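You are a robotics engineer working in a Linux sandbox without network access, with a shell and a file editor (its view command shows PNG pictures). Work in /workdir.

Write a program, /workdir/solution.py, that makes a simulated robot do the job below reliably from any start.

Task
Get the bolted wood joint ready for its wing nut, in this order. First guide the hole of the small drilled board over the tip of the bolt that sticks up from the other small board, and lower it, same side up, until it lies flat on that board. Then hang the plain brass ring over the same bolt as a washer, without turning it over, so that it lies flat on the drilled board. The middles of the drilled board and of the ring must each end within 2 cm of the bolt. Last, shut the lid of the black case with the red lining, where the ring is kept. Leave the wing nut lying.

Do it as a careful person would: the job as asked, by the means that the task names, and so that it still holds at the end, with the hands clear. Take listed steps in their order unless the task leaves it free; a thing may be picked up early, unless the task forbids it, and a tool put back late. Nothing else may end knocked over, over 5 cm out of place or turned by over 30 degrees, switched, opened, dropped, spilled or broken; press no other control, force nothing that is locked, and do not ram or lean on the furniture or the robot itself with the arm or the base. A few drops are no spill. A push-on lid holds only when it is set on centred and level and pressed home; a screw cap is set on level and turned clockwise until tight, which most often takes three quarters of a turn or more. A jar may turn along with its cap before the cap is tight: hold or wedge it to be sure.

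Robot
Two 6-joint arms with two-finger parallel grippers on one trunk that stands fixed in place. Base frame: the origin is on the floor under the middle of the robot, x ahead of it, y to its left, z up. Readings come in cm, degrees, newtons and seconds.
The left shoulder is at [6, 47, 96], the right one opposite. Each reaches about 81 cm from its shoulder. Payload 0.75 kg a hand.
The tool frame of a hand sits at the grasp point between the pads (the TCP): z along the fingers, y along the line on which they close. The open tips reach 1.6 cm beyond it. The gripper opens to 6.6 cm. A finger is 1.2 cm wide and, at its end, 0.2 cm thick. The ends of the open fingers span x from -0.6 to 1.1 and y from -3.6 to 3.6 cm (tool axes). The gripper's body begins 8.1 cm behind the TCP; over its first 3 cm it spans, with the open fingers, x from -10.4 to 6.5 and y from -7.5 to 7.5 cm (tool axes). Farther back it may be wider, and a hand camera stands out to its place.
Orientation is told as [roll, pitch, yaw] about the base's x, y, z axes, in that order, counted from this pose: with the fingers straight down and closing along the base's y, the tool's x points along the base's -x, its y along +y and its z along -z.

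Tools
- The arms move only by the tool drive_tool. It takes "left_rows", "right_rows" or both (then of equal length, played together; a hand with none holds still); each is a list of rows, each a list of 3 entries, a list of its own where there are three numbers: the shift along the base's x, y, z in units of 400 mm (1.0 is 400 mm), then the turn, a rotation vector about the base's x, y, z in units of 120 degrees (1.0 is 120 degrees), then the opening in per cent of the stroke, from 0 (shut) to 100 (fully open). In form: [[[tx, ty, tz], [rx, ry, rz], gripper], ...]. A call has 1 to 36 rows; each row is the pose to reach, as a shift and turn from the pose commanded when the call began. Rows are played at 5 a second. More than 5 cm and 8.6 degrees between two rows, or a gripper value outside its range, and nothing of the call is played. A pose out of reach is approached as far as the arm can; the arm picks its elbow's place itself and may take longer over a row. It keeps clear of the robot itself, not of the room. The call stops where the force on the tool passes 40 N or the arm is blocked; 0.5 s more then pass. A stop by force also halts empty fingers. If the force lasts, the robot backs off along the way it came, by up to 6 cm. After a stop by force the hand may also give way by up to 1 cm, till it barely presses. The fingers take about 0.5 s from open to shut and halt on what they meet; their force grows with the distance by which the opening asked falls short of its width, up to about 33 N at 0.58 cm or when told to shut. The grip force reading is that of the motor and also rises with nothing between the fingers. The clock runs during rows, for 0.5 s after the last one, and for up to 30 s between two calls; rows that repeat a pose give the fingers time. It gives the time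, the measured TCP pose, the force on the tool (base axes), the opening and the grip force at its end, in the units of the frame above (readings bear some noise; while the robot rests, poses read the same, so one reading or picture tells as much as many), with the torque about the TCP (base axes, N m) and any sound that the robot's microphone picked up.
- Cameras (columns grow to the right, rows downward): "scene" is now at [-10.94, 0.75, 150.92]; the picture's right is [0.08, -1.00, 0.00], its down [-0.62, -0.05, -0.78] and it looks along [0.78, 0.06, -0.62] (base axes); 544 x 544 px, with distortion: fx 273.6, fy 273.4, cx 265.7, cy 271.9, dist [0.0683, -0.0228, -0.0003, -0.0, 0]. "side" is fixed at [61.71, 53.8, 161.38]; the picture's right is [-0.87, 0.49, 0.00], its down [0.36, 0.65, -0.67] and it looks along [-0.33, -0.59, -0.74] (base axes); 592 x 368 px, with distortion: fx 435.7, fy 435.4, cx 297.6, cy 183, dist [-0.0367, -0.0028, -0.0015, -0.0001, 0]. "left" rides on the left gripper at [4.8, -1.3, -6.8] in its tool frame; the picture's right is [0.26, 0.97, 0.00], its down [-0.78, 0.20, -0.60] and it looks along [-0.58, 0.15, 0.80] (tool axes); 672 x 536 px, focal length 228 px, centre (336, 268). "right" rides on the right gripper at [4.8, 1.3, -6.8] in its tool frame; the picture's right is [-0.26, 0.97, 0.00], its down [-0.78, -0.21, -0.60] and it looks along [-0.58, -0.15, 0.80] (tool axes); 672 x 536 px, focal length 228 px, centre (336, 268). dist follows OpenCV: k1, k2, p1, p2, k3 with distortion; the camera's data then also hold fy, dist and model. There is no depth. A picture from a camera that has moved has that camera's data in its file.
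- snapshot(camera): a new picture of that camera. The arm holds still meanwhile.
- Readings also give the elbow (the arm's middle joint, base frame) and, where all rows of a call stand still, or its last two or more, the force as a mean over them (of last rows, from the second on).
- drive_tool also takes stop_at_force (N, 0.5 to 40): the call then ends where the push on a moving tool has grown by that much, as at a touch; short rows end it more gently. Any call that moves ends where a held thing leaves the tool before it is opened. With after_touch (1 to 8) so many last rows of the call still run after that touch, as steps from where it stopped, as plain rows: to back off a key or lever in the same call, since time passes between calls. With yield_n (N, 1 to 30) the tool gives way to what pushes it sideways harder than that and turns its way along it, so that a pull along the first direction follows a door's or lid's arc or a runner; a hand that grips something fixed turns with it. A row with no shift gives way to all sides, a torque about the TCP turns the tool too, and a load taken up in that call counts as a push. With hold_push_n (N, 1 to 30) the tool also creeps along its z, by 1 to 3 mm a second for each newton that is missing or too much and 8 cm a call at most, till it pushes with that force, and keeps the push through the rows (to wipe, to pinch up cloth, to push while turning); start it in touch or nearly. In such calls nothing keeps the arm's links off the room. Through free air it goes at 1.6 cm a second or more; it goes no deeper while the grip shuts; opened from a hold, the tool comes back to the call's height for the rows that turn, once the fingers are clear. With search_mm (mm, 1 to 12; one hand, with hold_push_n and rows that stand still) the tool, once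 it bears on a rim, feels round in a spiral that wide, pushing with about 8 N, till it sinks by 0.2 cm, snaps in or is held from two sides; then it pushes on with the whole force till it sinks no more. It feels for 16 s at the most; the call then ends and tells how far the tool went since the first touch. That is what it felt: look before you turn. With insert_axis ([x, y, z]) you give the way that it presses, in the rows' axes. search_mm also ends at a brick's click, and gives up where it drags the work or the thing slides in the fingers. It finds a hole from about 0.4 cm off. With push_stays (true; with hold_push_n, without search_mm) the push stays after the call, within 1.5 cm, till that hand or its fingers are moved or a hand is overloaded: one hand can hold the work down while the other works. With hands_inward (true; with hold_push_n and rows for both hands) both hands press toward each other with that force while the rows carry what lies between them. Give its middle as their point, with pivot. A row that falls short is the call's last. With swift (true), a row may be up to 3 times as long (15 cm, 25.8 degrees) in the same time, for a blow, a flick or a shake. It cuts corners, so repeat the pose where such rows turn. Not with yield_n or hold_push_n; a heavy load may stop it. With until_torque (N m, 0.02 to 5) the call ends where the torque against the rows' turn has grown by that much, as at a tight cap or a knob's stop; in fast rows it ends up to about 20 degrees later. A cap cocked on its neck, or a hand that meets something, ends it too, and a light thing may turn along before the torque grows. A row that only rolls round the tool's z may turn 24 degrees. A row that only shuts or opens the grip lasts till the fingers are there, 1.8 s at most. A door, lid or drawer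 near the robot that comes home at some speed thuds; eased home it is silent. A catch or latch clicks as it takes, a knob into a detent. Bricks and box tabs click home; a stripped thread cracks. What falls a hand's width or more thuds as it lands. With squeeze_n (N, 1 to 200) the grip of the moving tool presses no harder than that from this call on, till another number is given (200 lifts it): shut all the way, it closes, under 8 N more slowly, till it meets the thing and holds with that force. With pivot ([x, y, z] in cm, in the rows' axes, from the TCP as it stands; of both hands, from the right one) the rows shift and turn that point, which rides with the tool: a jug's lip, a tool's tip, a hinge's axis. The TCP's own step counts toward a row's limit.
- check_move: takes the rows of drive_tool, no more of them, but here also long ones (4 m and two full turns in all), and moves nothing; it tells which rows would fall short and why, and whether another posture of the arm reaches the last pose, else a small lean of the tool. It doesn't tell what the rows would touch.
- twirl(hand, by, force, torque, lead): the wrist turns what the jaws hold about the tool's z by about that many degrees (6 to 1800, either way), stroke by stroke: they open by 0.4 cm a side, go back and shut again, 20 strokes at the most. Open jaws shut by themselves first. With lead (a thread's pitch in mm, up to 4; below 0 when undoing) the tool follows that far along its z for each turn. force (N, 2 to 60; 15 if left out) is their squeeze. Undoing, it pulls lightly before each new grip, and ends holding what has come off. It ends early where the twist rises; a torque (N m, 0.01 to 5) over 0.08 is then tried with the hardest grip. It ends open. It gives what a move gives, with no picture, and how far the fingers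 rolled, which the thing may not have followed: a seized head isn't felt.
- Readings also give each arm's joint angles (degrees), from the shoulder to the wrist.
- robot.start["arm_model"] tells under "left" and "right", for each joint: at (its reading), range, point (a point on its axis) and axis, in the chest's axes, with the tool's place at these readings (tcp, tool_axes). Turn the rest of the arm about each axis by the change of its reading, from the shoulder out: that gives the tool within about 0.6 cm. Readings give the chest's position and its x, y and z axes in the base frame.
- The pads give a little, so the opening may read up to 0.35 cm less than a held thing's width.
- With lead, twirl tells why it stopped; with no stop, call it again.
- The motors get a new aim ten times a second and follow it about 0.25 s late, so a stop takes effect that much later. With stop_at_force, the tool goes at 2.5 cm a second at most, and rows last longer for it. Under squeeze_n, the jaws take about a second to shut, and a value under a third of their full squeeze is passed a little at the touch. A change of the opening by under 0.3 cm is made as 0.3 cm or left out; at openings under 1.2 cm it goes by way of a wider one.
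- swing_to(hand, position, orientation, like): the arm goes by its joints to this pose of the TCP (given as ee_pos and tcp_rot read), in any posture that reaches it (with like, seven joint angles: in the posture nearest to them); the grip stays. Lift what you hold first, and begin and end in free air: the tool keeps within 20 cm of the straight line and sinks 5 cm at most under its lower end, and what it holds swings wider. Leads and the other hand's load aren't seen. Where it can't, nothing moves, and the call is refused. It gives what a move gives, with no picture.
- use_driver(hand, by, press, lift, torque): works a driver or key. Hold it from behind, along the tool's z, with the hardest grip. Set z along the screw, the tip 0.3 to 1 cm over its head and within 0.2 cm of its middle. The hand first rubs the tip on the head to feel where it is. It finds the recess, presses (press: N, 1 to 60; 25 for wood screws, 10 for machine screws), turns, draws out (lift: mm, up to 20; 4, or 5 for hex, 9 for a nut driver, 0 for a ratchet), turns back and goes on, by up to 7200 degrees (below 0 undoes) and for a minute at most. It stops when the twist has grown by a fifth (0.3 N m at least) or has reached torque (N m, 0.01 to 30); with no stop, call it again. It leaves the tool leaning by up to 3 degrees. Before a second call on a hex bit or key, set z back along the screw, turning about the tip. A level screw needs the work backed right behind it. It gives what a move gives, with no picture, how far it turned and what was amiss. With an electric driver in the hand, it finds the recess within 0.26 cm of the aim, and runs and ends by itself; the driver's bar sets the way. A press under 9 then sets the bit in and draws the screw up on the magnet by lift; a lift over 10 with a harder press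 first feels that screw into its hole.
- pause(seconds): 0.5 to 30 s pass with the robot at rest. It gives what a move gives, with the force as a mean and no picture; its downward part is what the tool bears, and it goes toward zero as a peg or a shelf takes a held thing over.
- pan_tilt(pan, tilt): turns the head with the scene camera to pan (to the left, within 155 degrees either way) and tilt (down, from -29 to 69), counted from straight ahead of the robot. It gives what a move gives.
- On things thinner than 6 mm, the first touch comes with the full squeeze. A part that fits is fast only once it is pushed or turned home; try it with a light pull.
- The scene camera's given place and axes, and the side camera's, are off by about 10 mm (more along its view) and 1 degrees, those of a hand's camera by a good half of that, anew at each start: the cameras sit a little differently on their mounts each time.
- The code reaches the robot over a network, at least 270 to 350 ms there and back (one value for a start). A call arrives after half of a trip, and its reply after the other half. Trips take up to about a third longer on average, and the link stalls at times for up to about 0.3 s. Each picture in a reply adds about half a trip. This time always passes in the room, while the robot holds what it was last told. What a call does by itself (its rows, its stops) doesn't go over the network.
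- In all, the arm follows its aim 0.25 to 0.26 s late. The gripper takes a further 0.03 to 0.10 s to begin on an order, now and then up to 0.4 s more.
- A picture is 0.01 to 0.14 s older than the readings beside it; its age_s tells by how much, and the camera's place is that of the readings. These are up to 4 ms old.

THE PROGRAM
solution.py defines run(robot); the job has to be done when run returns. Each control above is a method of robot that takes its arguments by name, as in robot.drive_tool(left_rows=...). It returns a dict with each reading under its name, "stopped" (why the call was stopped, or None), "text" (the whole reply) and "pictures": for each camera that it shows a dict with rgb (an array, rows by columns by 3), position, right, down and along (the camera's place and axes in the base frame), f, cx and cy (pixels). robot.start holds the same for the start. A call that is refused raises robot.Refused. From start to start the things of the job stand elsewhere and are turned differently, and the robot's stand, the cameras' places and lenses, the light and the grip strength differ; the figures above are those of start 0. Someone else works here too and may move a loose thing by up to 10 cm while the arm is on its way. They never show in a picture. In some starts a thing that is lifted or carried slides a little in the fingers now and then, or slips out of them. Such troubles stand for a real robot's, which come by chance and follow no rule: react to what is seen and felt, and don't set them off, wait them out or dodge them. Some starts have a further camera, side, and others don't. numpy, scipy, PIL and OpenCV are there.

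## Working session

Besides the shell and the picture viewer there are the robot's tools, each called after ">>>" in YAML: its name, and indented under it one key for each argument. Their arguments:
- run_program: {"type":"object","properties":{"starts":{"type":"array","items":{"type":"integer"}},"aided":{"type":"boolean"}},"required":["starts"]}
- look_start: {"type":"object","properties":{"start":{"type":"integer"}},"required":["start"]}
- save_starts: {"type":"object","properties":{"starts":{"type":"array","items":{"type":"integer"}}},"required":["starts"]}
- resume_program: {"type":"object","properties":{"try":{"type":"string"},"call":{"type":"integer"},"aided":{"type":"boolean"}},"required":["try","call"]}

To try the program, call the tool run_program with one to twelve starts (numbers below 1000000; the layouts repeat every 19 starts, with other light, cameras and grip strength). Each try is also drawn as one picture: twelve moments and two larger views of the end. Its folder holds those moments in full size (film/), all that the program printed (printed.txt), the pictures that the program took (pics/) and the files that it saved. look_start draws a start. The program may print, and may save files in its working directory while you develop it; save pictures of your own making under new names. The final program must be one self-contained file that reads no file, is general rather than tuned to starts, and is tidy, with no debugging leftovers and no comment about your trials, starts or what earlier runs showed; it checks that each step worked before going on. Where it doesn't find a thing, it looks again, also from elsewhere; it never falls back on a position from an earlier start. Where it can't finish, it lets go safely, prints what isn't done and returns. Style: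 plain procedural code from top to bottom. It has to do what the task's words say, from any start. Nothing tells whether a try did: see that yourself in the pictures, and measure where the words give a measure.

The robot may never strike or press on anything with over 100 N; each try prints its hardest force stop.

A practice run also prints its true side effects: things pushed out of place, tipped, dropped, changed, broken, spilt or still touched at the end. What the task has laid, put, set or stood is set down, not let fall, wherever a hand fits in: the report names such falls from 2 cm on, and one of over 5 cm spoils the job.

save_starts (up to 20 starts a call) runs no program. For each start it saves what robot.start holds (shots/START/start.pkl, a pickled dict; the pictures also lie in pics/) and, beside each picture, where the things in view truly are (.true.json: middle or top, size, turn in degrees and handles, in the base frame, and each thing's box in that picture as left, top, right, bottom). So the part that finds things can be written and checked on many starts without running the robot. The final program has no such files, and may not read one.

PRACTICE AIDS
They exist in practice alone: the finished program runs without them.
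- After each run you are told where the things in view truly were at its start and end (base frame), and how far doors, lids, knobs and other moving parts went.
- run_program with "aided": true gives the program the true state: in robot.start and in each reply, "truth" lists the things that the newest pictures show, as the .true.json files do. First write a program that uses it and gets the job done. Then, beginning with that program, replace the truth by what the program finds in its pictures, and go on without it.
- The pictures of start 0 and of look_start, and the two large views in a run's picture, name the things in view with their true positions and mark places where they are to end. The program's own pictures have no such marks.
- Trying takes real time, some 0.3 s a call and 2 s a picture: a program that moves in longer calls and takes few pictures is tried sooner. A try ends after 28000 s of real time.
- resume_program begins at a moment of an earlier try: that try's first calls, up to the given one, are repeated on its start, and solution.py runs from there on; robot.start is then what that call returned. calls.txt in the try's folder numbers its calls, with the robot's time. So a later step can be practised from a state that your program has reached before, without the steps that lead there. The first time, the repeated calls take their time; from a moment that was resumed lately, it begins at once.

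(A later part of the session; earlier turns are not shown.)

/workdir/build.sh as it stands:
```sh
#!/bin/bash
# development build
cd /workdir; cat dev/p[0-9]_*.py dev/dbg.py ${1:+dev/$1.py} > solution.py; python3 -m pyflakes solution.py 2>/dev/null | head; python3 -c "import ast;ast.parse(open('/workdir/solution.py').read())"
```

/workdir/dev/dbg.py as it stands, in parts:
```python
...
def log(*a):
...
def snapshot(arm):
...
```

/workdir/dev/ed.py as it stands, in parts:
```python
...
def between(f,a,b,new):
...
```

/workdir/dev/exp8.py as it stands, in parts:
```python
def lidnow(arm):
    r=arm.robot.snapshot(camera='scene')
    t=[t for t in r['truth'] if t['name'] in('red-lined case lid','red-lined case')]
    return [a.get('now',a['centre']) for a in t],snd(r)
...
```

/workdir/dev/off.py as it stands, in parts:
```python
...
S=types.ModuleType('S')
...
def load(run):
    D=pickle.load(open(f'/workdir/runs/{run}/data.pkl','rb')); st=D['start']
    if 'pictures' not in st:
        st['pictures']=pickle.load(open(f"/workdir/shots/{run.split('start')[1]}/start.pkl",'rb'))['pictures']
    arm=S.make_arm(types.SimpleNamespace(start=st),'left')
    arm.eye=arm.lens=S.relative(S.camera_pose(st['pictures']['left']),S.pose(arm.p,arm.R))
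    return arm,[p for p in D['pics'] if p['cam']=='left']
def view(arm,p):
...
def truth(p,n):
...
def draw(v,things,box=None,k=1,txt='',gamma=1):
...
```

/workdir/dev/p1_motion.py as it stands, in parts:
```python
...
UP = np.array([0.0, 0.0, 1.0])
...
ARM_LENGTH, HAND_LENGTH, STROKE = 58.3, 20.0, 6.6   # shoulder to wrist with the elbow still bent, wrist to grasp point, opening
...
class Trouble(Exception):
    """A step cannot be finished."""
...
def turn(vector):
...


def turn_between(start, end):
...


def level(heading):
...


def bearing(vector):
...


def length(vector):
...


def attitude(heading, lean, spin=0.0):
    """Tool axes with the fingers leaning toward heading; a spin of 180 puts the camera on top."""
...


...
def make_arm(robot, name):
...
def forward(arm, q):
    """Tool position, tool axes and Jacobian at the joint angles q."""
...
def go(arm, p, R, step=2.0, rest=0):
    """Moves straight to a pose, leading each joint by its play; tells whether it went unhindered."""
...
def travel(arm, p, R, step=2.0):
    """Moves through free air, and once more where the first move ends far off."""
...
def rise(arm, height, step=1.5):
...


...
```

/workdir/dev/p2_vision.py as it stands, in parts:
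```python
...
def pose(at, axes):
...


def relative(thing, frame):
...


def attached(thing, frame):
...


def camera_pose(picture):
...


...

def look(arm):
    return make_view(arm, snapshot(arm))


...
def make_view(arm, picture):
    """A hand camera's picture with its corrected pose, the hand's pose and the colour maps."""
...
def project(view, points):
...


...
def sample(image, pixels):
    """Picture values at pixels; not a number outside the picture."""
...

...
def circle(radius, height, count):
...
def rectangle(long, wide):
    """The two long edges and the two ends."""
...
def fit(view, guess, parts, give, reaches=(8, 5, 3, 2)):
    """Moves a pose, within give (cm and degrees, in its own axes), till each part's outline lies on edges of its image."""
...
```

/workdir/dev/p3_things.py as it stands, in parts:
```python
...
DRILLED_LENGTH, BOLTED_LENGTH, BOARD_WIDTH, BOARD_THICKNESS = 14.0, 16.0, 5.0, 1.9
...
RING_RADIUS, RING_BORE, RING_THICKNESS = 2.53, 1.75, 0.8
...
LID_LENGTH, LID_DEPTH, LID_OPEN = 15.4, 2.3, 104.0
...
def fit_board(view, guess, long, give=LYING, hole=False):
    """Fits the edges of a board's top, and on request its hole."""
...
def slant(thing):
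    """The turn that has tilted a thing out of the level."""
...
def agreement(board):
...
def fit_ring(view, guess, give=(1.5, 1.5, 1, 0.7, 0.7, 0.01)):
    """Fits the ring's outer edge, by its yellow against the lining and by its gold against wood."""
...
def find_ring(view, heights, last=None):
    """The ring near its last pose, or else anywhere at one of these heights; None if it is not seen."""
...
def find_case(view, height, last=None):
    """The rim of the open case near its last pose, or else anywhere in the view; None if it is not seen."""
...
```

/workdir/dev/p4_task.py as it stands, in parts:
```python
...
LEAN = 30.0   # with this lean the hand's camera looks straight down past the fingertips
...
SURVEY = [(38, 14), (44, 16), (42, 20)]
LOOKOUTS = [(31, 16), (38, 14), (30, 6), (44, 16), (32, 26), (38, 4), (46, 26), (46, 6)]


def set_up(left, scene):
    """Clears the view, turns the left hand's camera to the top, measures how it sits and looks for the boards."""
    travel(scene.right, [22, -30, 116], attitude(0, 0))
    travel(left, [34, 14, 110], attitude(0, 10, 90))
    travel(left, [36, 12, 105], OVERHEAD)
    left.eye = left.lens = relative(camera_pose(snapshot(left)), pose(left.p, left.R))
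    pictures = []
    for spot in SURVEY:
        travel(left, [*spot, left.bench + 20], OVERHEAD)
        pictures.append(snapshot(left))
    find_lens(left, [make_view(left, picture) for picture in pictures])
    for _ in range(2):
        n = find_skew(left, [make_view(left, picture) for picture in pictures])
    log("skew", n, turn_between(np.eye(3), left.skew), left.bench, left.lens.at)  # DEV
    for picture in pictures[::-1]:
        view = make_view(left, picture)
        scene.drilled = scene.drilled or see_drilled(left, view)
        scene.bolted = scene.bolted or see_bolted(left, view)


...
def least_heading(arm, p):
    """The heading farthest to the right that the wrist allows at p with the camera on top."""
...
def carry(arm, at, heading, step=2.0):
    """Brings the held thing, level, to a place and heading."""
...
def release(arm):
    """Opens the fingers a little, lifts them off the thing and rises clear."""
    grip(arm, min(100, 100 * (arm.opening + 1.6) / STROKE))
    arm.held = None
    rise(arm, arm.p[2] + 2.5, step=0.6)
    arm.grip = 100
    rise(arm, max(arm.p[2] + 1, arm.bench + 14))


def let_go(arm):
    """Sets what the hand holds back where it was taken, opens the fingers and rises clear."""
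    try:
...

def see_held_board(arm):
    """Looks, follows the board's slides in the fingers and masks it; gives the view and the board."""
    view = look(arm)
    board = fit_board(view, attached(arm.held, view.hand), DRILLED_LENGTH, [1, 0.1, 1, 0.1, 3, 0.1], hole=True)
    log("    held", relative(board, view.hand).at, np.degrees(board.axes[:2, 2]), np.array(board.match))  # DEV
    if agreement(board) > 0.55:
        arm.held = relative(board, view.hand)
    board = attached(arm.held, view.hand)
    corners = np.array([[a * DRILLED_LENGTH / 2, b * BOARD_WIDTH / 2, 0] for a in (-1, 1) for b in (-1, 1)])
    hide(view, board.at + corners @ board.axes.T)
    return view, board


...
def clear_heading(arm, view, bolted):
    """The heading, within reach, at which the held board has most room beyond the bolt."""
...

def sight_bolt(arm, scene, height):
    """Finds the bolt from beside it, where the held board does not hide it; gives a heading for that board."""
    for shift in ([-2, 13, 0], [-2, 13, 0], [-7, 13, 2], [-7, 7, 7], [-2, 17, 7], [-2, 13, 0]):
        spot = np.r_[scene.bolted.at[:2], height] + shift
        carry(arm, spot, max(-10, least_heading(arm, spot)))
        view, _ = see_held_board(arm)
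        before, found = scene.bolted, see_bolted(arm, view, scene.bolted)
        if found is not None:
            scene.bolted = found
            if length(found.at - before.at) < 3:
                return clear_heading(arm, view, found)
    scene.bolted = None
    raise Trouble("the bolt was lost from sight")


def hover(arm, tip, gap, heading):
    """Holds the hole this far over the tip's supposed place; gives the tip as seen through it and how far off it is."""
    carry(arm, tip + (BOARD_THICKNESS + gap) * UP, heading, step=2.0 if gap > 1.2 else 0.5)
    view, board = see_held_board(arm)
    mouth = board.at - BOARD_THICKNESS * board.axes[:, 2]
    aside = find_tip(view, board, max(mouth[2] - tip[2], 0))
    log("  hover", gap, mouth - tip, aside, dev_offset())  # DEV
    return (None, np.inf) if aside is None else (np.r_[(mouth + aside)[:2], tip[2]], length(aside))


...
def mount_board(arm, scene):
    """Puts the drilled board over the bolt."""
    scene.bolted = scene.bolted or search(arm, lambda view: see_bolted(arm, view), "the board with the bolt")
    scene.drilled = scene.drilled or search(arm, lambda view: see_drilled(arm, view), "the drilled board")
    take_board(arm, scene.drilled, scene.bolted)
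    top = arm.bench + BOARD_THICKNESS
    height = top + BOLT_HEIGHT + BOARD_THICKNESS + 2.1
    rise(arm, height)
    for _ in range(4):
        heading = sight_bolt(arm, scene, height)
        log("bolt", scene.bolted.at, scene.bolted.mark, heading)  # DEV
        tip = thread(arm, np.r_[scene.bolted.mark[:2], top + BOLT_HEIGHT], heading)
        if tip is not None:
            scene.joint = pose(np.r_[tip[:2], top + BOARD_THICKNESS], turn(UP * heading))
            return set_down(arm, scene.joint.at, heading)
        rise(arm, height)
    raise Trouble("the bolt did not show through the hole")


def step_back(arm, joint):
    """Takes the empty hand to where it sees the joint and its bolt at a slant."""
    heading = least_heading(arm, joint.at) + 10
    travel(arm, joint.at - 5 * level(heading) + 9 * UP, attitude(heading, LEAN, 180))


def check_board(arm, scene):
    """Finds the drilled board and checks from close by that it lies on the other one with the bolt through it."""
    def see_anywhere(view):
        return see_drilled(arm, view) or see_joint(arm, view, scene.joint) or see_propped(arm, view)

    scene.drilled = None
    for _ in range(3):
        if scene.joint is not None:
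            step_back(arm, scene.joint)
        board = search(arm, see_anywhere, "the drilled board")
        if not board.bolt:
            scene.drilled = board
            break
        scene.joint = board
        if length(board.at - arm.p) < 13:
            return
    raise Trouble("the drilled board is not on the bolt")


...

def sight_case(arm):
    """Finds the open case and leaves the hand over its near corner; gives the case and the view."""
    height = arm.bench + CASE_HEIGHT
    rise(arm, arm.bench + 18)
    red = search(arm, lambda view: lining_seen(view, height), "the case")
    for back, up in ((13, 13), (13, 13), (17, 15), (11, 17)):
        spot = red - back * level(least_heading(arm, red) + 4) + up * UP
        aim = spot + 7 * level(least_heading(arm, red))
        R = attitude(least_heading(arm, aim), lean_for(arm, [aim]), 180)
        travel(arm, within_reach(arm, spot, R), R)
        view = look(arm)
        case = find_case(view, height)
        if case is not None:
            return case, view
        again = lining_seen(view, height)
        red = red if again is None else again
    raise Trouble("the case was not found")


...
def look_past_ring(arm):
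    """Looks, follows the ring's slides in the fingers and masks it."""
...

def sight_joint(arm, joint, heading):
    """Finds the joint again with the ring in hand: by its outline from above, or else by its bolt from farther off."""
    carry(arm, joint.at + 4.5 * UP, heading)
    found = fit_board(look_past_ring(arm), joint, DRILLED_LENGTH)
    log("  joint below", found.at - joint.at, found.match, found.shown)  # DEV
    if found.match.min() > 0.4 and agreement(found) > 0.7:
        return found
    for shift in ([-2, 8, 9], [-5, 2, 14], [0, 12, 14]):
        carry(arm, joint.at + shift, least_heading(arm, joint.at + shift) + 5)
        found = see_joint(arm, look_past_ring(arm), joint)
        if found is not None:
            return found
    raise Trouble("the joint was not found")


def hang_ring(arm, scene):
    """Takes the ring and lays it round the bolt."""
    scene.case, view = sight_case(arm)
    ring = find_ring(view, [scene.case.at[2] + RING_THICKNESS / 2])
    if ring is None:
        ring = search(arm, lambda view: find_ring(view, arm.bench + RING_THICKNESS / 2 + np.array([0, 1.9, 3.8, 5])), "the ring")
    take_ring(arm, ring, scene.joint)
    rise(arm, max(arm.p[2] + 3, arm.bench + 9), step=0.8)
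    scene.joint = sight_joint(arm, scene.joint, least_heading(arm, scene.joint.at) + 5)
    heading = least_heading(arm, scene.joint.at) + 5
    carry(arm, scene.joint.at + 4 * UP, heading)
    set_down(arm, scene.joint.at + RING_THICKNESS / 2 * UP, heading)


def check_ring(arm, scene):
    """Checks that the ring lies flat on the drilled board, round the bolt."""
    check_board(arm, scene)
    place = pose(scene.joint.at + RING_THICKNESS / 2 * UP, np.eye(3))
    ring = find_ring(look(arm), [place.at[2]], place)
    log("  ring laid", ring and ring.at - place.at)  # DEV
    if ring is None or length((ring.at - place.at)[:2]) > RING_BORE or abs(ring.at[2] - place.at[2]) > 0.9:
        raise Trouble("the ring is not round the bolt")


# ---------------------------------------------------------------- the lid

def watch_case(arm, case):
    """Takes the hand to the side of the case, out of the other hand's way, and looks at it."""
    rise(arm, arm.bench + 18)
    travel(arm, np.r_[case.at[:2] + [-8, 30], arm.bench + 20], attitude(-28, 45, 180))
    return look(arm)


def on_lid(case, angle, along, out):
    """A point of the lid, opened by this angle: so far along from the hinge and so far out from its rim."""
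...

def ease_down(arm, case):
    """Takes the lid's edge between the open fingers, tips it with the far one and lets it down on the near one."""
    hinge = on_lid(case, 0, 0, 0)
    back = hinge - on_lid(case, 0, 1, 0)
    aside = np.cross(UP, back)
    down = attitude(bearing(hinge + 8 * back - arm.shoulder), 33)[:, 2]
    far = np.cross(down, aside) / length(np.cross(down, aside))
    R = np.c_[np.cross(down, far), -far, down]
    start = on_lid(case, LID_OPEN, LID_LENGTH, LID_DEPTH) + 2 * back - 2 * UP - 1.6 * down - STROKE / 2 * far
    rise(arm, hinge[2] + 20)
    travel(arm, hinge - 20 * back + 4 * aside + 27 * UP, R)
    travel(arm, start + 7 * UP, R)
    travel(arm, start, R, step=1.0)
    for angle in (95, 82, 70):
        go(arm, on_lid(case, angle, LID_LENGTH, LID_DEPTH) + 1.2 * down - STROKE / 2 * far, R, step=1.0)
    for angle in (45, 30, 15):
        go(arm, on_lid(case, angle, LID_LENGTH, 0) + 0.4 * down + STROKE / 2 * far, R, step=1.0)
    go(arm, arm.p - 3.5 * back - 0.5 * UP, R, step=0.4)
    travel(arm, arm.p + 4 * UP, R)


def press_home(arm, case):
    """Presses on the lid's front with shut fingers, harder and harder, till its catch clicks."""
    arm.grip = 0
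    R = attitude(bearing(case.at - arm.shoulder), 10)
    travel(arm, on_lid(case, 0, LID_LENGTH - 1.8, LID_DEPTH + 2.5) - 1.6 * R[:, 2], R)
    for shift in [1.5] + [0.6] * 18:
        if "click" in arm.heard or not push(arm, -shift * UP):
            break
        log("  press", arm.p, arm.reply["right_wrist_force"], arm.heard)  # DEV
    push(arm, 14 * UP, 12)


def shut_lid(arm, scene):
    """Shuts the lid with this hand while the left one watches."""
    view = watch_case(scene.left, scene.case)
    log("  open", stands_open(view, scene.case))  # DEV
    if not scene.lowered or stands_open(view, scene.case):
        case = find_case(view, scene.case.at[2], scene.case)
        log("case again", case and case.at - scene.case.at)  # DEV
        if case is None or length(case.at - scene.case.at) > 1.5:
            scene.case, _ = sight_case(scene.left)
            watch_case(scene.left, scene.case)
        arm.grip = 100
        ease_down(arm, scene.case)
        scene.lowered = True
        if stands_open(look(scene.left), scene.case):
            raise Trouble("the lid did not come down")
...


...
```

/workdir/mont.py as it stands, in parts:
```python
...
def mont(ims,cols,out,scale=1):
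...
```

View /workdir/v/a.png

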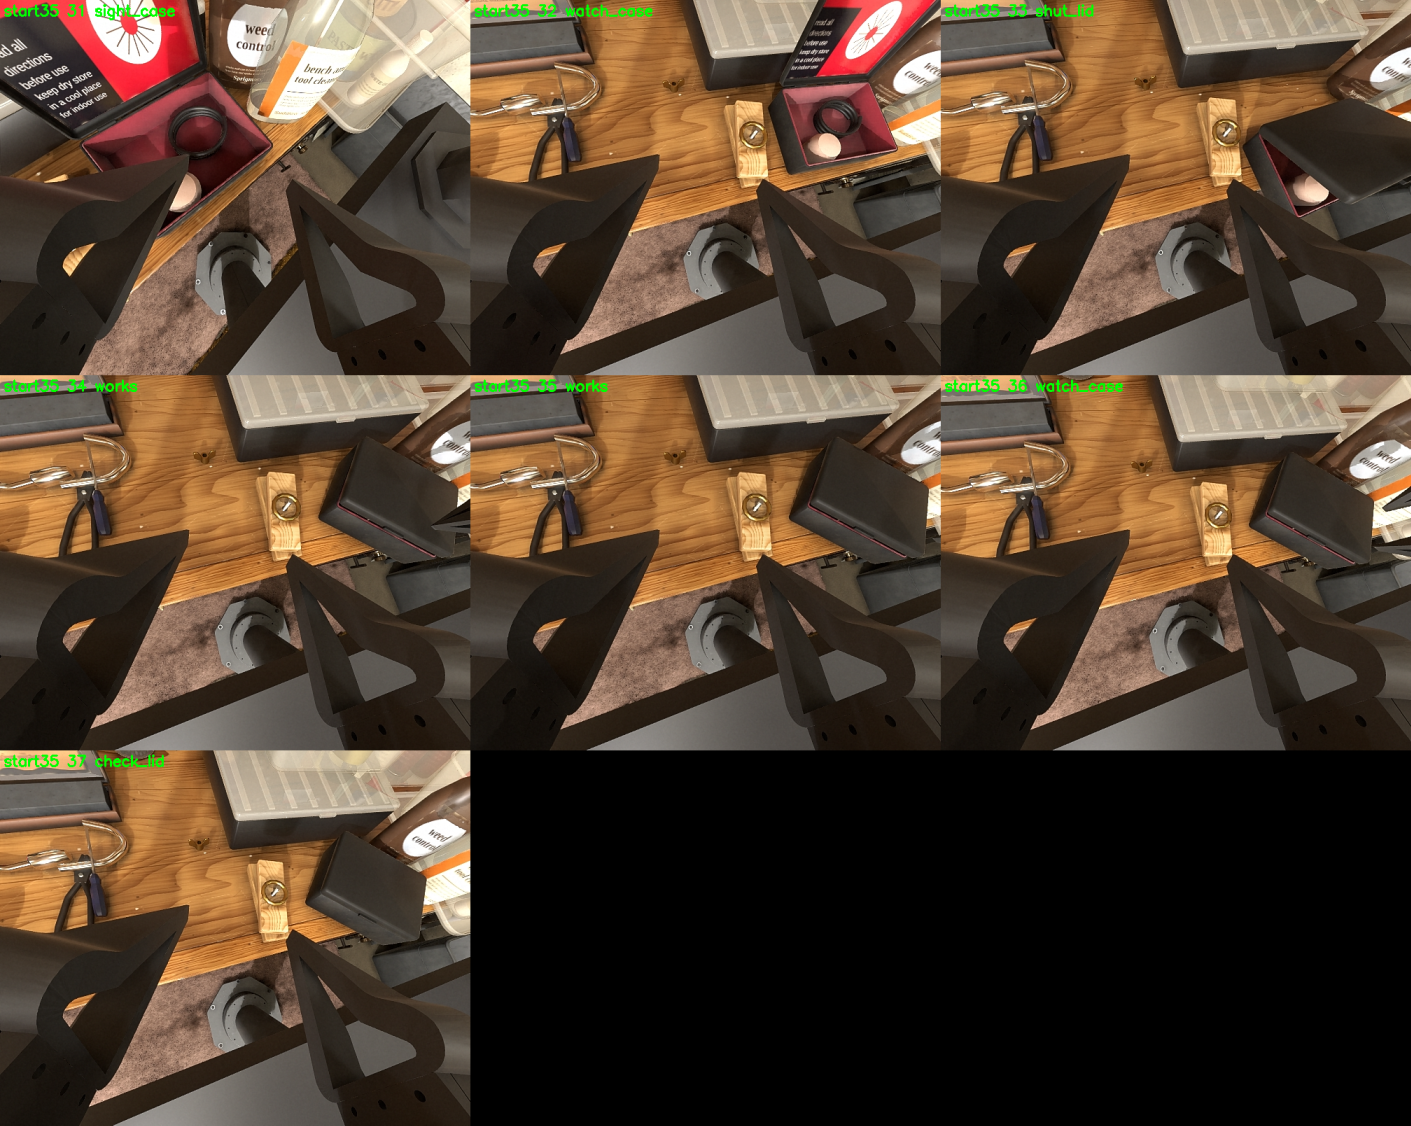

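```bash
cd /workdir; cat > dev/t29.py <<'E'
from off import *
import re
for run in sorted(glob.glob('/workdir/runs/01[456]_*')):
    run=run.split('/')[-1]
    D=pickle.load(open(f'/workdir/runs/{run}/data.pkl','rb'))
    arm,P=load(run)
    r=S.make_arm(types.SimpleNamespace(start=D['start']),'right')
    mv=[m for m in D['moves'] if m[0]=='right' and m[9]=='ease_down']
    z=[S.forward(r,m[5])[0]-S.forward(r,m[2])[0] for m in mv]
    z=z[-2] if z else None
    ring=re.findall(r'ring true (\[.*\])',open(f'/workdir/runs/{run}/log.txt').read())
    out=[]
    for tag in ('sight_case','watch_case'):
      for p in [p for p in P if p['tag']==tag][:1]:
        c,yaw=truth(p,'red-lined case'); v=view(arm,p)
        case=S.find_case(v,arm.bench+5)
        if case is None or c is None: out.append(None); continue
        case=S.fit(v,case,[(v.crimson*v.open,v.crimson*v.open>25,np.vstack(S.rectangle(S.CASE_LENGTH,S.CASE_WIDTH)))],[3,3,3,8,8,5],(3,2,2))
        s=S.slant(case); at=v.hand.at+S.turn(-s)@(case.at-v.hand.at)
        out+=[(case.at-c-[0,0,2.5]).round(1),s[:2].round(1),(at-c-[0,0,2.5]).round(1)]
    if out: print(run[1:].replace('_start',' '),ring[:1],*out,z)
E
python3 dev/t29.py
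```

```text
14 12 ['[-0.65 -0.31 -0.39]'] [-0.5 -0.4 -0.2] [-0.4 -0.4] [-0.6 -0.3 -0.2] [-0.9 -0.5  0.2] [-0.3  0.1] [-0.8 -0.4  0.1] [-0.28 -0.26 -0.03]
14 13 ['[-0.15  0.28 -0.15]'] [-0.1  0.3 -0.1] [ 0.3 -0.1] [-0.1  0.3 -0.1] None [ 0.    0.06 -0.05]
14 16 ['[-1.52 -1.17  0.38]'] [-1.8 -1.1  0.2] [0.2 2.4] [-1.3 -1.2  0.5] [-4.6 -1.6  0.1] [-0.5  3.8] [-3.7 -1.5  0.3] [-0.07 -0.2   0.51]
14 19 ['[ 0.43  0.72 -0.41]'] [ 0.2  0.9 -0.6] [1.1 0.8] [ 0.4  0.6 -0.3] [ 0.5  1.3 -0.7] [0.3 0.3] [ 0.5  1.2 -0.4] [-0.21 -0.19  0.07]
14 20 ['[-0.67 -0.56 -0.31]'] [-1.3 -0.9 -0.3] [-1.2  2.1] [-0.8 -0.7 -0.1] [-1.6 -0.9  0.7] [-1.4  1.2] [-1.3 -0.5  0.2] [-0.14 -0.04  0.08]
14 26 ['[-0.35  0.03  0.03]'] [-0.6  0.2  0. ] [0.6 1.3] [-0.3  0.1  0.2] [-1.1  0.4 -0.2] [0.1 0.9] [-0.9  0.4 -0. ] [-0.21 -0.19 -0.04]
14 27 ['[ 0.24  0.48 -0.48]'] [ 0.5  0.5 -0.2] [ 0.4 -1.1] [ 0.3  0.4 -0.3] [ 0.7  0.8 -0.3] [ 0.3 -1.2] [ 0.4  0.7 -0.3] [-0.36 -0.16 -0.1 ]
14 28 ['[ 0.27  0.55 -0.25]'] [ 0.3  0.7 -0.1] [ 0.4 -0.1] [ 0.3  0.6 -0.1] None
14 33 ['[-0.04  0.49 -0.44]'] [ 0.1  0.5 -0.4] [ 0.  -0.3] [ 0.1  0.5 -0.4] [ 0.4  0.7 -0.3] [ 0.1 -0.4] [ 0.2  0.7 -0.3] [-0.22 -0.31 -0.45]
14 34 ['[-0.59 -0.57 -0.01]'] [-0.5 -0.6  0.1] [-0.2  0.6] [-0.4 -0.5  0.1] [-1.8 -0.8  0.4] [-0.5  1. ] [-1.5 -0.7  0.2] [-0.29 -0.27 -0.27]
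14 52 ['[ 0.05  0.46 -0.43]'] [ 0.3  0.5 -0.3] [ 0.1 -0.6] [ 0.2  0.4 -0.3] [ 0.4  0.9 -0.2] [ 0.3 -0.8] [ 0.2  0.8 -0.2] [-0.24 -0.39 -0.34]
15 13 ['[-0.12  0.29 -0.06]'] [-0.1  0.4 -0.1] [ 0.4 -0.1] [-0.1  0.3 -0.1] None [-0.11  0.06 -0.09]
15 21 ['[-0.14  0.11 -0.  ]'] [0.6 0.2 0.4] [-0.3 -2.5] [0.1 0.3 0. ] [0.9 0.7 0.2] [ 0.2 -1.8] [0.4 0.6 0.1] [-0.24 -0.09 -0.03]
15 22 ['[0.02 0.2  0.03]'] [0.3 0.2 0.1] [-0.  -0.6] [ 0.2  0.2 -0. ] [0.6 0.4 0.3] [-0.2 -0.8] [0.3 0.5 0.1] [-0.21 -0.13 -0.04]
15 23 ['[-0.6  -0.67  0.52]'] [-0.8 -0.9  0.5] [-1.5 -0.3] [-0.8 -0.6  0.4] [-1.  -1.1  1.1] [-1.3  0. ] [-0.9 -0.7  0.4] [-0.12 -0.15 -0.03]
15 24 ['[-0.46  0.04  0.19]'] [-0.2  0.   0.4] [-0.2 -0.4] [-0.3  0.1  0.3] None [-0.18 -0.02 -0.01]
15 25 ['[-0.24 -0.27 -0.07]'] [-0.6 -0.4 -0.3] [0.1 0.5] [-0.5 -0.4 -0.2] [-0.9 -0.2  0.1] [-0.1  0.4] [-0.8 -0.1  0.1] [-0.07 -0.11  0.13]
15 27 ['[ 0.42  0.46 -0.08]'] [ 0.5  0.4 -0.2] [ 0.2 -0.8] [ 0.3  0.4 -0.3] [ 0.5  0.8 -0.3] [ 0.2 -0.9] [ 0.3  0.8 -0.3] [-0.29  0.06  0.08]
15 28 ['[ 0.3   0.56 -0.02]'] [ 0.4  0.7 -0.2] [ 0.3 -0.1] [ 0.3  0.6 -0.1] [ 0.3  0.9 -0.2] [-0.  -0.2] [ 0.3  0.9 -0.2] [-0.2  -0.24  0.3 ]
15 29 ['[ 0.08  0.19 -0.36]'] [ 0.2  0.2 -0.4] [ 0.1 -0.7] [ 0.   0.2 -0.5] [ 0.2  0.3 -0.3] [ 0.2 -0.5] [ 0.   0.2 -0.3] [-0.1  -0.07 -0.14]
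15 30 ['[-0.23 -0.41 -0.09]'] [-0.1 -0.4 -0.1] [-0.3 -0.6] [-0.2 -0.4 -0.2] [-0.6 -0.7  0.2] [-0.3  0. ] [-0.6 -0.6  0.1] [-0.16 -0.21  0.18]
16 31 ['[-0.34 -0.26 -0.13]'] [-0.4 -0.3 -0.3] [-0.4  0.1] [-0.3 -0.2 -0.3] [-1.  -0.5  0.3] [-0.4  0.3] [-0.9 -0.4  0.1] [-0.17 -0.16  0.25]
16 32 ['[0.07 0.17 0.18]'] [ 0.1  0.2 -0. ] [ 0.2 -0.4] [ 0.   0.2 -0. ] [-0.1  0.5 -0.2] [ 0.2 -0.2] [-0.2  0.5 -0.1] [-0.15 -0.19 -0.05]
16 34 ['[-0.48 -0.56  0.27]'] [-0.6 -0.6  0.1] [-0.2  0.8] [-0.4 -0.5  0.1] [-1.8 -0.8  0.3] [-0.5  1.3] [-1.4 -0.7  0.2] [-0.19 -0.14 -0.19]
16 35 ['[-1.53 -1.23  0.56]'] [-1.9 -1.1  0.1] [0.1 2.5] [-1.4 -1.2  0.5] [-4.5 -1.9  0.1] [-0.6  4. ] [-3.6 -1.7  0.2] [ 0.33 -0.24  2.22]
16 36 ['[0.09 0.54 0.07]'] [-0.1  1.  -0.4] [0.8 1.9] [ 0.4  0.8 -0.1] [-0.1  0.9 -0.2] [-0.   0.3] [-0.   0.9 -0.2] [-0.21 -0.14  0.02]
16 37 ['[0.47 0.8  0.03]'] [ 0.8  1.2 -0. ] [ 0.8 -1. ] [ 0.6  1.  -0.1] [ 0.8  1.3 -0.4] [ 0.4 -1.1] [ 0.5  1.2 -0.3] [-0.14 -0.37  0.34]
16 38 ['[ 0.39  0.71 -0.13]'] [ 0.1  0.8 -0.5] [1.  0.7] [ 0.3  0.5 -0.3] [ 0.4  1.3 -0.5] [0.3 0.1] [ 0.4  1.2 -0.3] [-0.28 -0.02  0.28]
16 39 ['[-0.56 -0.65  0.01]'] [-1.3 -1.  -0.3] [-1.   2.3] [-0.8 -0.8 -0.1] [-1.6 -1.1  0.6] [-1.3  1.4] [-1.2 -0.8  0.1] [0.01 0.36 0.17]
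16 40 ['[0.08 0.19 0.25]'] [0.9 0.3 0.5] [-0.4 -2.7] [0.3 0.4 0. ] [0.8 0.7 0.3] [ 0.3 -1.8] [0.3 0.6 0.2] [-0.26  0.16  0.02]
16 41 ['[0.09 0.16 0.06]'] [0.3 0.3 0. ] [ 0.2 -0.5] [ 0.2  0.2 -0. ] None
16 42 ['[-0.71 -0.79  0.48]'] [-1.  -1.2  0.6] [-1.4 -0.1] [-1.  -0.9  0.5] None
16 43 ['[-0.21 -0.15  0.38]'] [-0.1 -0.1  0.3] [ 0.  -0.6] [-0.2 -0.1  0.3] [-0.4  0.3 -0.3] [ 0.6 -0.1] [-0.4  0.2 -0.1] [-0.22 -0.09 -0.  ]
```

```bash
cd /workdir; cat > dev/t30.py <<'E'
from off import *
ims=[]
for run in sorted(glob.glob('/workdir/runs/01[456]_*')):
    run=run.split('/')[-1]
    arm,P=load(run)
    for k,p in [(k,p) for k,p in enumerate(P) if p['tag']=='sight_joint' and P[k-1]['tag']!='sight_joint'][:2]:
        v=view(arm,p); ring=S.fit_ring(v,S.attached(arm.held,v.hand),[1,.1,1,.1,3,.01])
        r,_=truth(p,'brass ring'); b,_=truth(p,'board with bolt'); d,yaw=truth(p,'drilled board')
        if r is None or b is None or d is None or d[2]>83 or r[2]>90: continue
        tip=ring.at+(b+[0,0,3.1])-r
        near=np.r_[ring.at[:2],arm.bench+6.2]
        spots = near + np.mgrid[-1.3:1.35:0.1, -1.3:1.35:0.1, 0:1].reshape(3, -1).T
        spots=spots[S.length(spots-near)<1.3]
        image=-np.log(v.rgb[...,0]+10)*v.open
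        mean=lambda pts:S.sample(image,S.project(v,spots[:,None]+pts))
        c=np.nan_to_num(mean(S.circle(.25,0,8)[:,0]).mean(1)-mean(S.circle(.8,0,8)[:,0]).mean(1))
        far=S.length(spots-spots[c.argmax()])>.8
        print(run,k,(tip-near).round(1),(spots[c.argmax()]-tip)[:2].round(1),c.max().round(2),c[far].max().round(2))
        u=S.project(v,ring.at); ims.append(draw(v,[],(u[0]-130,u[1]-170,260,340),.7,run[4:]))
mont(ims,9,'v/a.png',1)
E
python3 dev/t30.py
```

```text
015_start13 22 [-0.2  0.   0.3] [-0.  -0.1] 0.78 0.2
015_start21 19 [-0.3  0.1  0.2] [0. 0.] 0.87 0.22
015_start22 22 [-0.1 -0.1 -0.1] [0.2 0.3] 0.85 0.16
015_start23 37 [-0.4 -0.4  0.3] [0. 0.] 0.94 0.25
015_start24 23 [-0.3  0.   0.5] [0.4 0.1] 0.83 0.21
015_start25 21 [0.3 0.  0.1] [-0.  0.] 0.66 0.12
015_start27 25 [ 0.1 -0.2  0.1] [0.1 0.1] 0.81 0.17
015_start28 20 [0.4 0.3 0.2] [ 0.2 -0.1] 0.4 0.28
015_start29 30 [ 0.  -0.4 -0. ] [-0.1  0.6] 0.47 0.3
015_start30 33 [-0.1 -0.2  0.1] [0.2 0.4] 1.22 0.38
016_start31 30 [ 0.1 -0.   0.1] [0.2 0.3] 0.9 0.16
016_start32 21 [-0.1 -0.2  0.3] [-0.  0.] 0.81 0.22
016_start34 26 [ 0.  -0.1  0.2] [0.2 0.3] 0.96 0.22
016_start35 23 [ 0.5 -0.1  0.8] [0.1 0.1] 0.97 0.13
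016_start36 21 [0.1 0.1 0.4] [0.2 0.1] 0.7 0.25
016_start37 23 [0.4 0.4 0.2] [0.2 0. ] 0.45 0.33
016_start37 36 [0.2 0.1 0.2] [-0.1  0.5] 0.49 0.32
016_start38 38 [ 0.2 -0.   0.1] [0.1 0. ] 0.85 0.07
016_start39 22 [-0.3 -0.4 -0.1] [-0.4  0.6] 0.54 0.27
016_start39 35 [-0.3 -0.6  0. ] [-0.3  0.7] 0.4 0.28
016_start40 24 [-0.4 -0.2  0.1] [0.2 0.1] 0.78 0.17
016_start41 23 [-0.1 -0.  -0.1] [-0.   0.2] 0.66 0.11
016_start41 39 [-0.1 -0.3 -0.1] [0.1 0. ] 0.61 0.11
016_start42 28 [-0.3 -0.1  0.1] [0.2 0.2] 0.74 0.11
016_start43 26 [-0.1 -0.5  0.5] [0.3 0.3] 0.9 0.45
```

View /workdir/v/a.png

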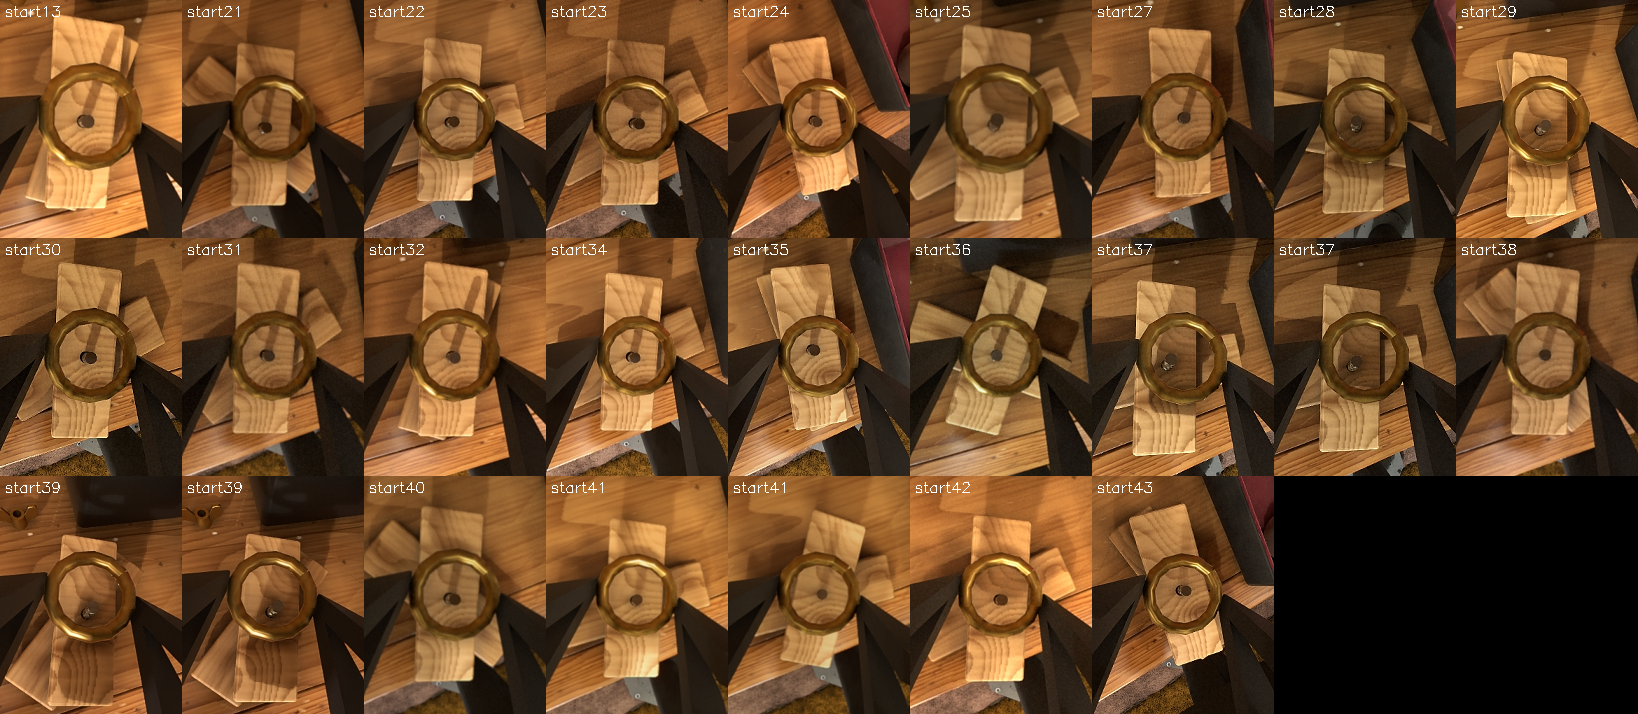

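```bash
cd /workdir; grep -h "ring laid" runs/01[56]_*/log.txt | tr -d '\n' | sed 's/  ring laid//g'; echo; python3 - <<'E'
import sys; sys.path.insert(0,'dev'); from ed import *
sub(P4,"LOOKOUTS = [(31, 16), (38, 14), (30, 6), (44, 16), (32, 26), (38, 4), (46, 26), (46, 6)]\n",
"LOOKOUTS = [(31, 16), (38, 14), (30, 6), (44, 16), (32, 26), (38, 4), (46, 26), (46, 6)]\nSTANDPOINTS = [(10, 5), (30, 7), (0, 8)]   # from where the joint is checked: degrees round it, cm back from it\n")
sub(P4,"    left.eye = left.lens = relative(camera_pose(snapshot(left)), pose(left.p, left.R))\n","    note_camera(left)\n")
sub(P2,"def look(arm):",'''def note_camera(arm):
    """Notes where the camera is said to sit on the hand."""
    arm.eye = arm.lens = relative(camera_pose(snapshot(arm)), pose(arm.p, arm.R))


def look(arm):''')
sub(P4,"    travel(scene.right, [22, -30, 116], attitude(0, 0))\n","    travel(scene.right, [22, -30, 116], attitude(0, 0))\n    note_camera(scene.right)\n")
between(P4,"def sight_bolt(","def hover(",'''def sight_from_side(arm, thing, see, look_past, height):
    """Finds a board again from beside it, where the held thing does not hide it; gives it and the view."""
    for shift in ([-2, 13, 0], [-2, 13, 0], [-7, 13, 2], [-7, 7, 7], [-2, 17, 7], [-2, 13, 0]):
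        spot = np.r_[thing.at[:2], height] + shift
        carry(arm, spot, max(-10, least_heading(arm, spot)))
        view = look_past(arm)
        found = see(arm, view, thing)
        if found is not None and length(found.at - thing.at) < 3:
            return found, view
        thing = found or thing
    raise Trouble("the bolt was lost from sight")


''')
sub(P4,'''def see_held_board(arm):
    """Looks, follows the board's slides in the fingers and masks it; gives the view and the board."""''','''def look_past_board(arm):
    """Looks, follows the board's slides in the fingers and masks it."""''')
sub(P4,"    return view, board\n","    return view\n")
sub(P4,"    see_held_board(arm)\n","    look_past_board(arm)\n")
sub(P4,"    view, board = see_held_board(arm)\n","    view = look_past_board(arm)\n    board = attached(arm.held, view.hand)\n")
sub('dev/dbg.py',"see_held_board","look_past_board")
sub(P4,'''        heading = sight_bolt(arm, scene, height)
''','''        last, scene.bolted = scene.bolted, None
        scene.bolted, view = sight_from_side(arm, last, see_bolted, look_past_board, height)
        heading = clear_heading(arm, view, scene.bolted)
''')
between(P4,"def step_back(","def check_board(",'''def step_back(arm, joint, swing, back):
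    """Takes the empty hand to where it sees the joint and its bolt at a slant."""
    heading = least_heading(arm, joint.at) + swing
    travel(arm, joint.at - back * level(heading) + 9 * UP, attitude(heading, LEAN, 180))


''')
sub(P4,'''    for _ in range(3):
        if scene.joint is not None:
            step_back(arm, scene.joint)
''','''    for standpoint in STANDPOINTS:
        if scene.joint is not None:
            step_back(arm, scene.joint, *standpoint)
''')
sub(P4,"if length(board.at - arm.p) < 13:","if length(board.at - arm.p) < 14:")
between(P4,"def sight_joint(","def hang_ring(",'''def sight_joint(arm, joint):
    """Finds the joint again with the ring in hand: by its outline from above, or else by its bolt from the side."""
    carry(arm, joint.at + 4.5 * UP, least_heading(arm, joint.at) + 5)
    found = fit_board(look_past_ring(arm), joint, DRILLED_LENGTH)
    log("  joint below", found.at - joint.at, found.match, found.shown)  # DEV
    if agreement(found) > 0.6:
        return found
    return sight_from_side(arm, joint, see_joint, look_past_ring, joint.at[2] + 6)[0]


''')
sub(P4,"sight_joint(arm, scene.joint, least_heading(arm, scene.joint.at) + 5)","sight_joint(arm, scene.joint)")
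between(P4,"def check_ring(","# ---------------------------------------------------------------- the lid",'''def check_ring(arm, scene):
    """Checks that the ring lies flat on the drilled board, round the bolt."""
    place = pose(scene.joint.at + RING_THICKNESS / 2 * UP, np.eye(3))
    for standpoint in STANDPOINTS:
        step_back(arm, scene.joint, *standpoint)
        ring = find_ring(look(arm), [place.at[2]], place)
        log("  ring laid", ring and ring.at - place.at)  # DEV
        if ring is not None and length((ring.at - place.at)[:2]) < RING_BORE and abs(ring.at[2] - place.at[2]) < 0.9:
            return
    raise Trouble("the ring is not round the bolt")


''')
between(P4,"def ease_down(","def press_home(",'''def turn_to_lid(arm, case):
    """Takes the hand high in front of the case, its fingers set to close across the lid; gives the tool's axes."""
    hinge = on_lid(case, 0, 0, 0)
    back = hinge - on_lid(case, 0, 1, 0)
    down = attitude(bearing(hinge + 8 * back - arm.shoulder), 33)[:, 2]
    far = np.cross(down, np.cross(UP, back))
    far /= length(far)
    R = np.c_[np.cross(down, far), -far, down]
    rise(arm, hinge[2] + 20)
    travel(arm, hinge - 20 * back + 4 * np.cross(UP, back) + 27 * UP, R)
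    return R


def sight_rim(arm, case):
    """Finds the case with this hand's own camera, and from its level rim how the hand is really turned."""
    heading = bearing(turn_to_lid(arm, case)[:, 2]) - 5
    for along, out in ((20, 14), (23, 17), (17, 20)):
        travel(arm, on_lid(case, 0, along, out), attitude(heading, 33, 180))
        picture, found = snapshot(arm), case
        for _ in range(2):
            found = found and find_case(make_view(arm, picture), case.at[2], found)
            if found is not None:
                arm.skew = turn(-slant(found)) @ arm.skew
        log("  rim", found and (found.at - case.at, slant(found), found.at - truth("red-lined case")["centre"]), turn_between(np.eye(3), arm.skew))  # DEV
        if found is not None:
            return pose(found.at, turn(UP * bearing(found.axes[:, 0])))
    raise Trouble("the case was not found")


def straddle_lid(arm, case, R):
    """Sinks the open fingers over the lid's edge, and tries farther or nearer where one of them lands on it."""
    back = on_lid(case, 0, 0, 0) - on_lid(case, 0, 1, 0)
    start = on_lid(case, LID_OPEN, LID_LENGTH, LID_DEPTH) + 2 * back - 2 * UP - 1.6 * R[:, 2] + STROKE / 2 * R[:, 1]
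    for shift in (0, 1.5, -1.5, 3):
        travel(arm, start + shift * back + 6 * UP, R)
        go(arm, start + shift * back, R, step=0.6, rest=1)
        log("  straddle", shift, arm.p - start)  # DEV
        if arm.p[2] < start[2] + 1.2:
            return pose(case.at + shift * back, case.axes)
        rise(arm, start[2] + 6)
    raise Trouble("the fingers did not go over the lid")


def ease_down(arm, case, R):
    """Tips the lid with the far finger and lets it down on the near one."""
    back, down, far = on_lid(case, 0, 0, 0) - on_lid(case, 0, 1, 0), R[:, 2], -R[:, 1]
    for angle in (95, 82, 70):
        go(arm, on_lid(case, angle, LID_LENGTH, LID_DEPTH) + 1.2 * down - STROKE / 2 * far, R, step=1.0)
    for angle in (45, 30, 15):
        go(arm, on_lid(case, angle, LID_LENGTH, 0) + 0.4 * down + STROKE / 2 * far, R, step=1.0)
    go(arm, arm.p - 3.5 * back - 0.5 * UP, R, step=0.4)
    travel(arm, arm.p + 4 * UP, R)


''')
between(P4,"        case = find_case(view, scene.case.at[2], scene.case)","        scene.lowered = True",'''        arm.grip = 100
        scene.case = sight_rim(arm, scene.case)
        R = turn_to_lid(arm, scene.case)
        scene.case = straddle_lid(arm, scene.case, R)
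        ease_down(arm, scene.case, R)
''')
E
sed -n '/^def shut_lid/,/^def run/p' dev/p4_task.py; ./build.sh; grep -n "127\.\|12[0-9]\.[0-9] s" runs/016_start35/calls.txt | head; sed -n 70,88p runs/016_start35/calls.txt
```

```text
 [ 0.17 -0.18  0.14] [ 0.19 -0.15  0.24] [ 0.19 -0.07  0.15] [ 0.21 -0.09  0.2 ] [-0.11  0.03  0.13] [ 0.11 -0.15  0.16] [ 0.13 -0.01  0.2 ] [ 0.17 -0.01  0.16] [ 0.28 -0.16  0.15] [ 0.24 -0.14  0.22] [ 0.18 -0.13  0.28] [ 0.12 -0.14  0.3 ] [ 0.36 -0.14  0.13] [ 0.05 -0.16  0.17] [0.2  0.13 0.14] [ -5.14 -18.41   1.48] [ 0.37 -0.1   0.21] [ 0.37 -0.14  0.18] None None None [0.16 0.02 0.19] [ 0.06 -0.14  0.23] [ 0.2  -0.46  0.14]
def shut_lid(arm, scene):
    """Shuts the lid with this hand while the left one watches."""
    view = watch_case(scene.left, scene.case)
    log("  open", stands_open(view, scene.case))  # DEV
    if not scene.lowered or stands_open(view, scene.case):
        arm.grip = 100
        scene.case = sight_rim(arm, scene.case)
        R = turn_to_lid(arm, scene.case)
        scene.case = straddle_lid(arm, scene.case, R)
        ease_down(arm, scene.case, R)
        scene.lowered = True
        if stands_open(look(scene.left), scene.case):
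            raise Trouble("the lid did not come down")
    press_home(arm, scene.case)


def check_lid(arm, scene):
    """Checks that the catch has clicked and that no lining shows."""
    if "click" not in arm.heard or stands_open(look(scene.left), scene.case):
        raise Trouble("the lid is not shut")


def run(robot):
82:82 120.5 s drive_tool
83:83 121.7 s drive_tool
84:84 122.0 s snapshot
85:85 126.1 s drive_tool
86:86 127.3 s drive_tool
87:87 127.6 s snapshot
70 102.2 s drive_tool
71 104.6 s drive_tool
72 105.8 s drive_tool
73 106.1 s snapshot
74 109.2 s drive_tool
75 109.5 s snapshot
76 110.1 s snapshot
77 112.1 s drive_tool
78 114.3 s drive_tool
79 115.5 s drive_tool
80 115.8 s snapshot
81 116.3 s snapshot
82 120.5 s drive_tool
83 121.7 s drive_tool
84 122.0 s snapshot
85 126.1 s drive_tool
86 127.3 s drive_tool
87 127.6 s snapshot
88 133.2 s drive_tool
```

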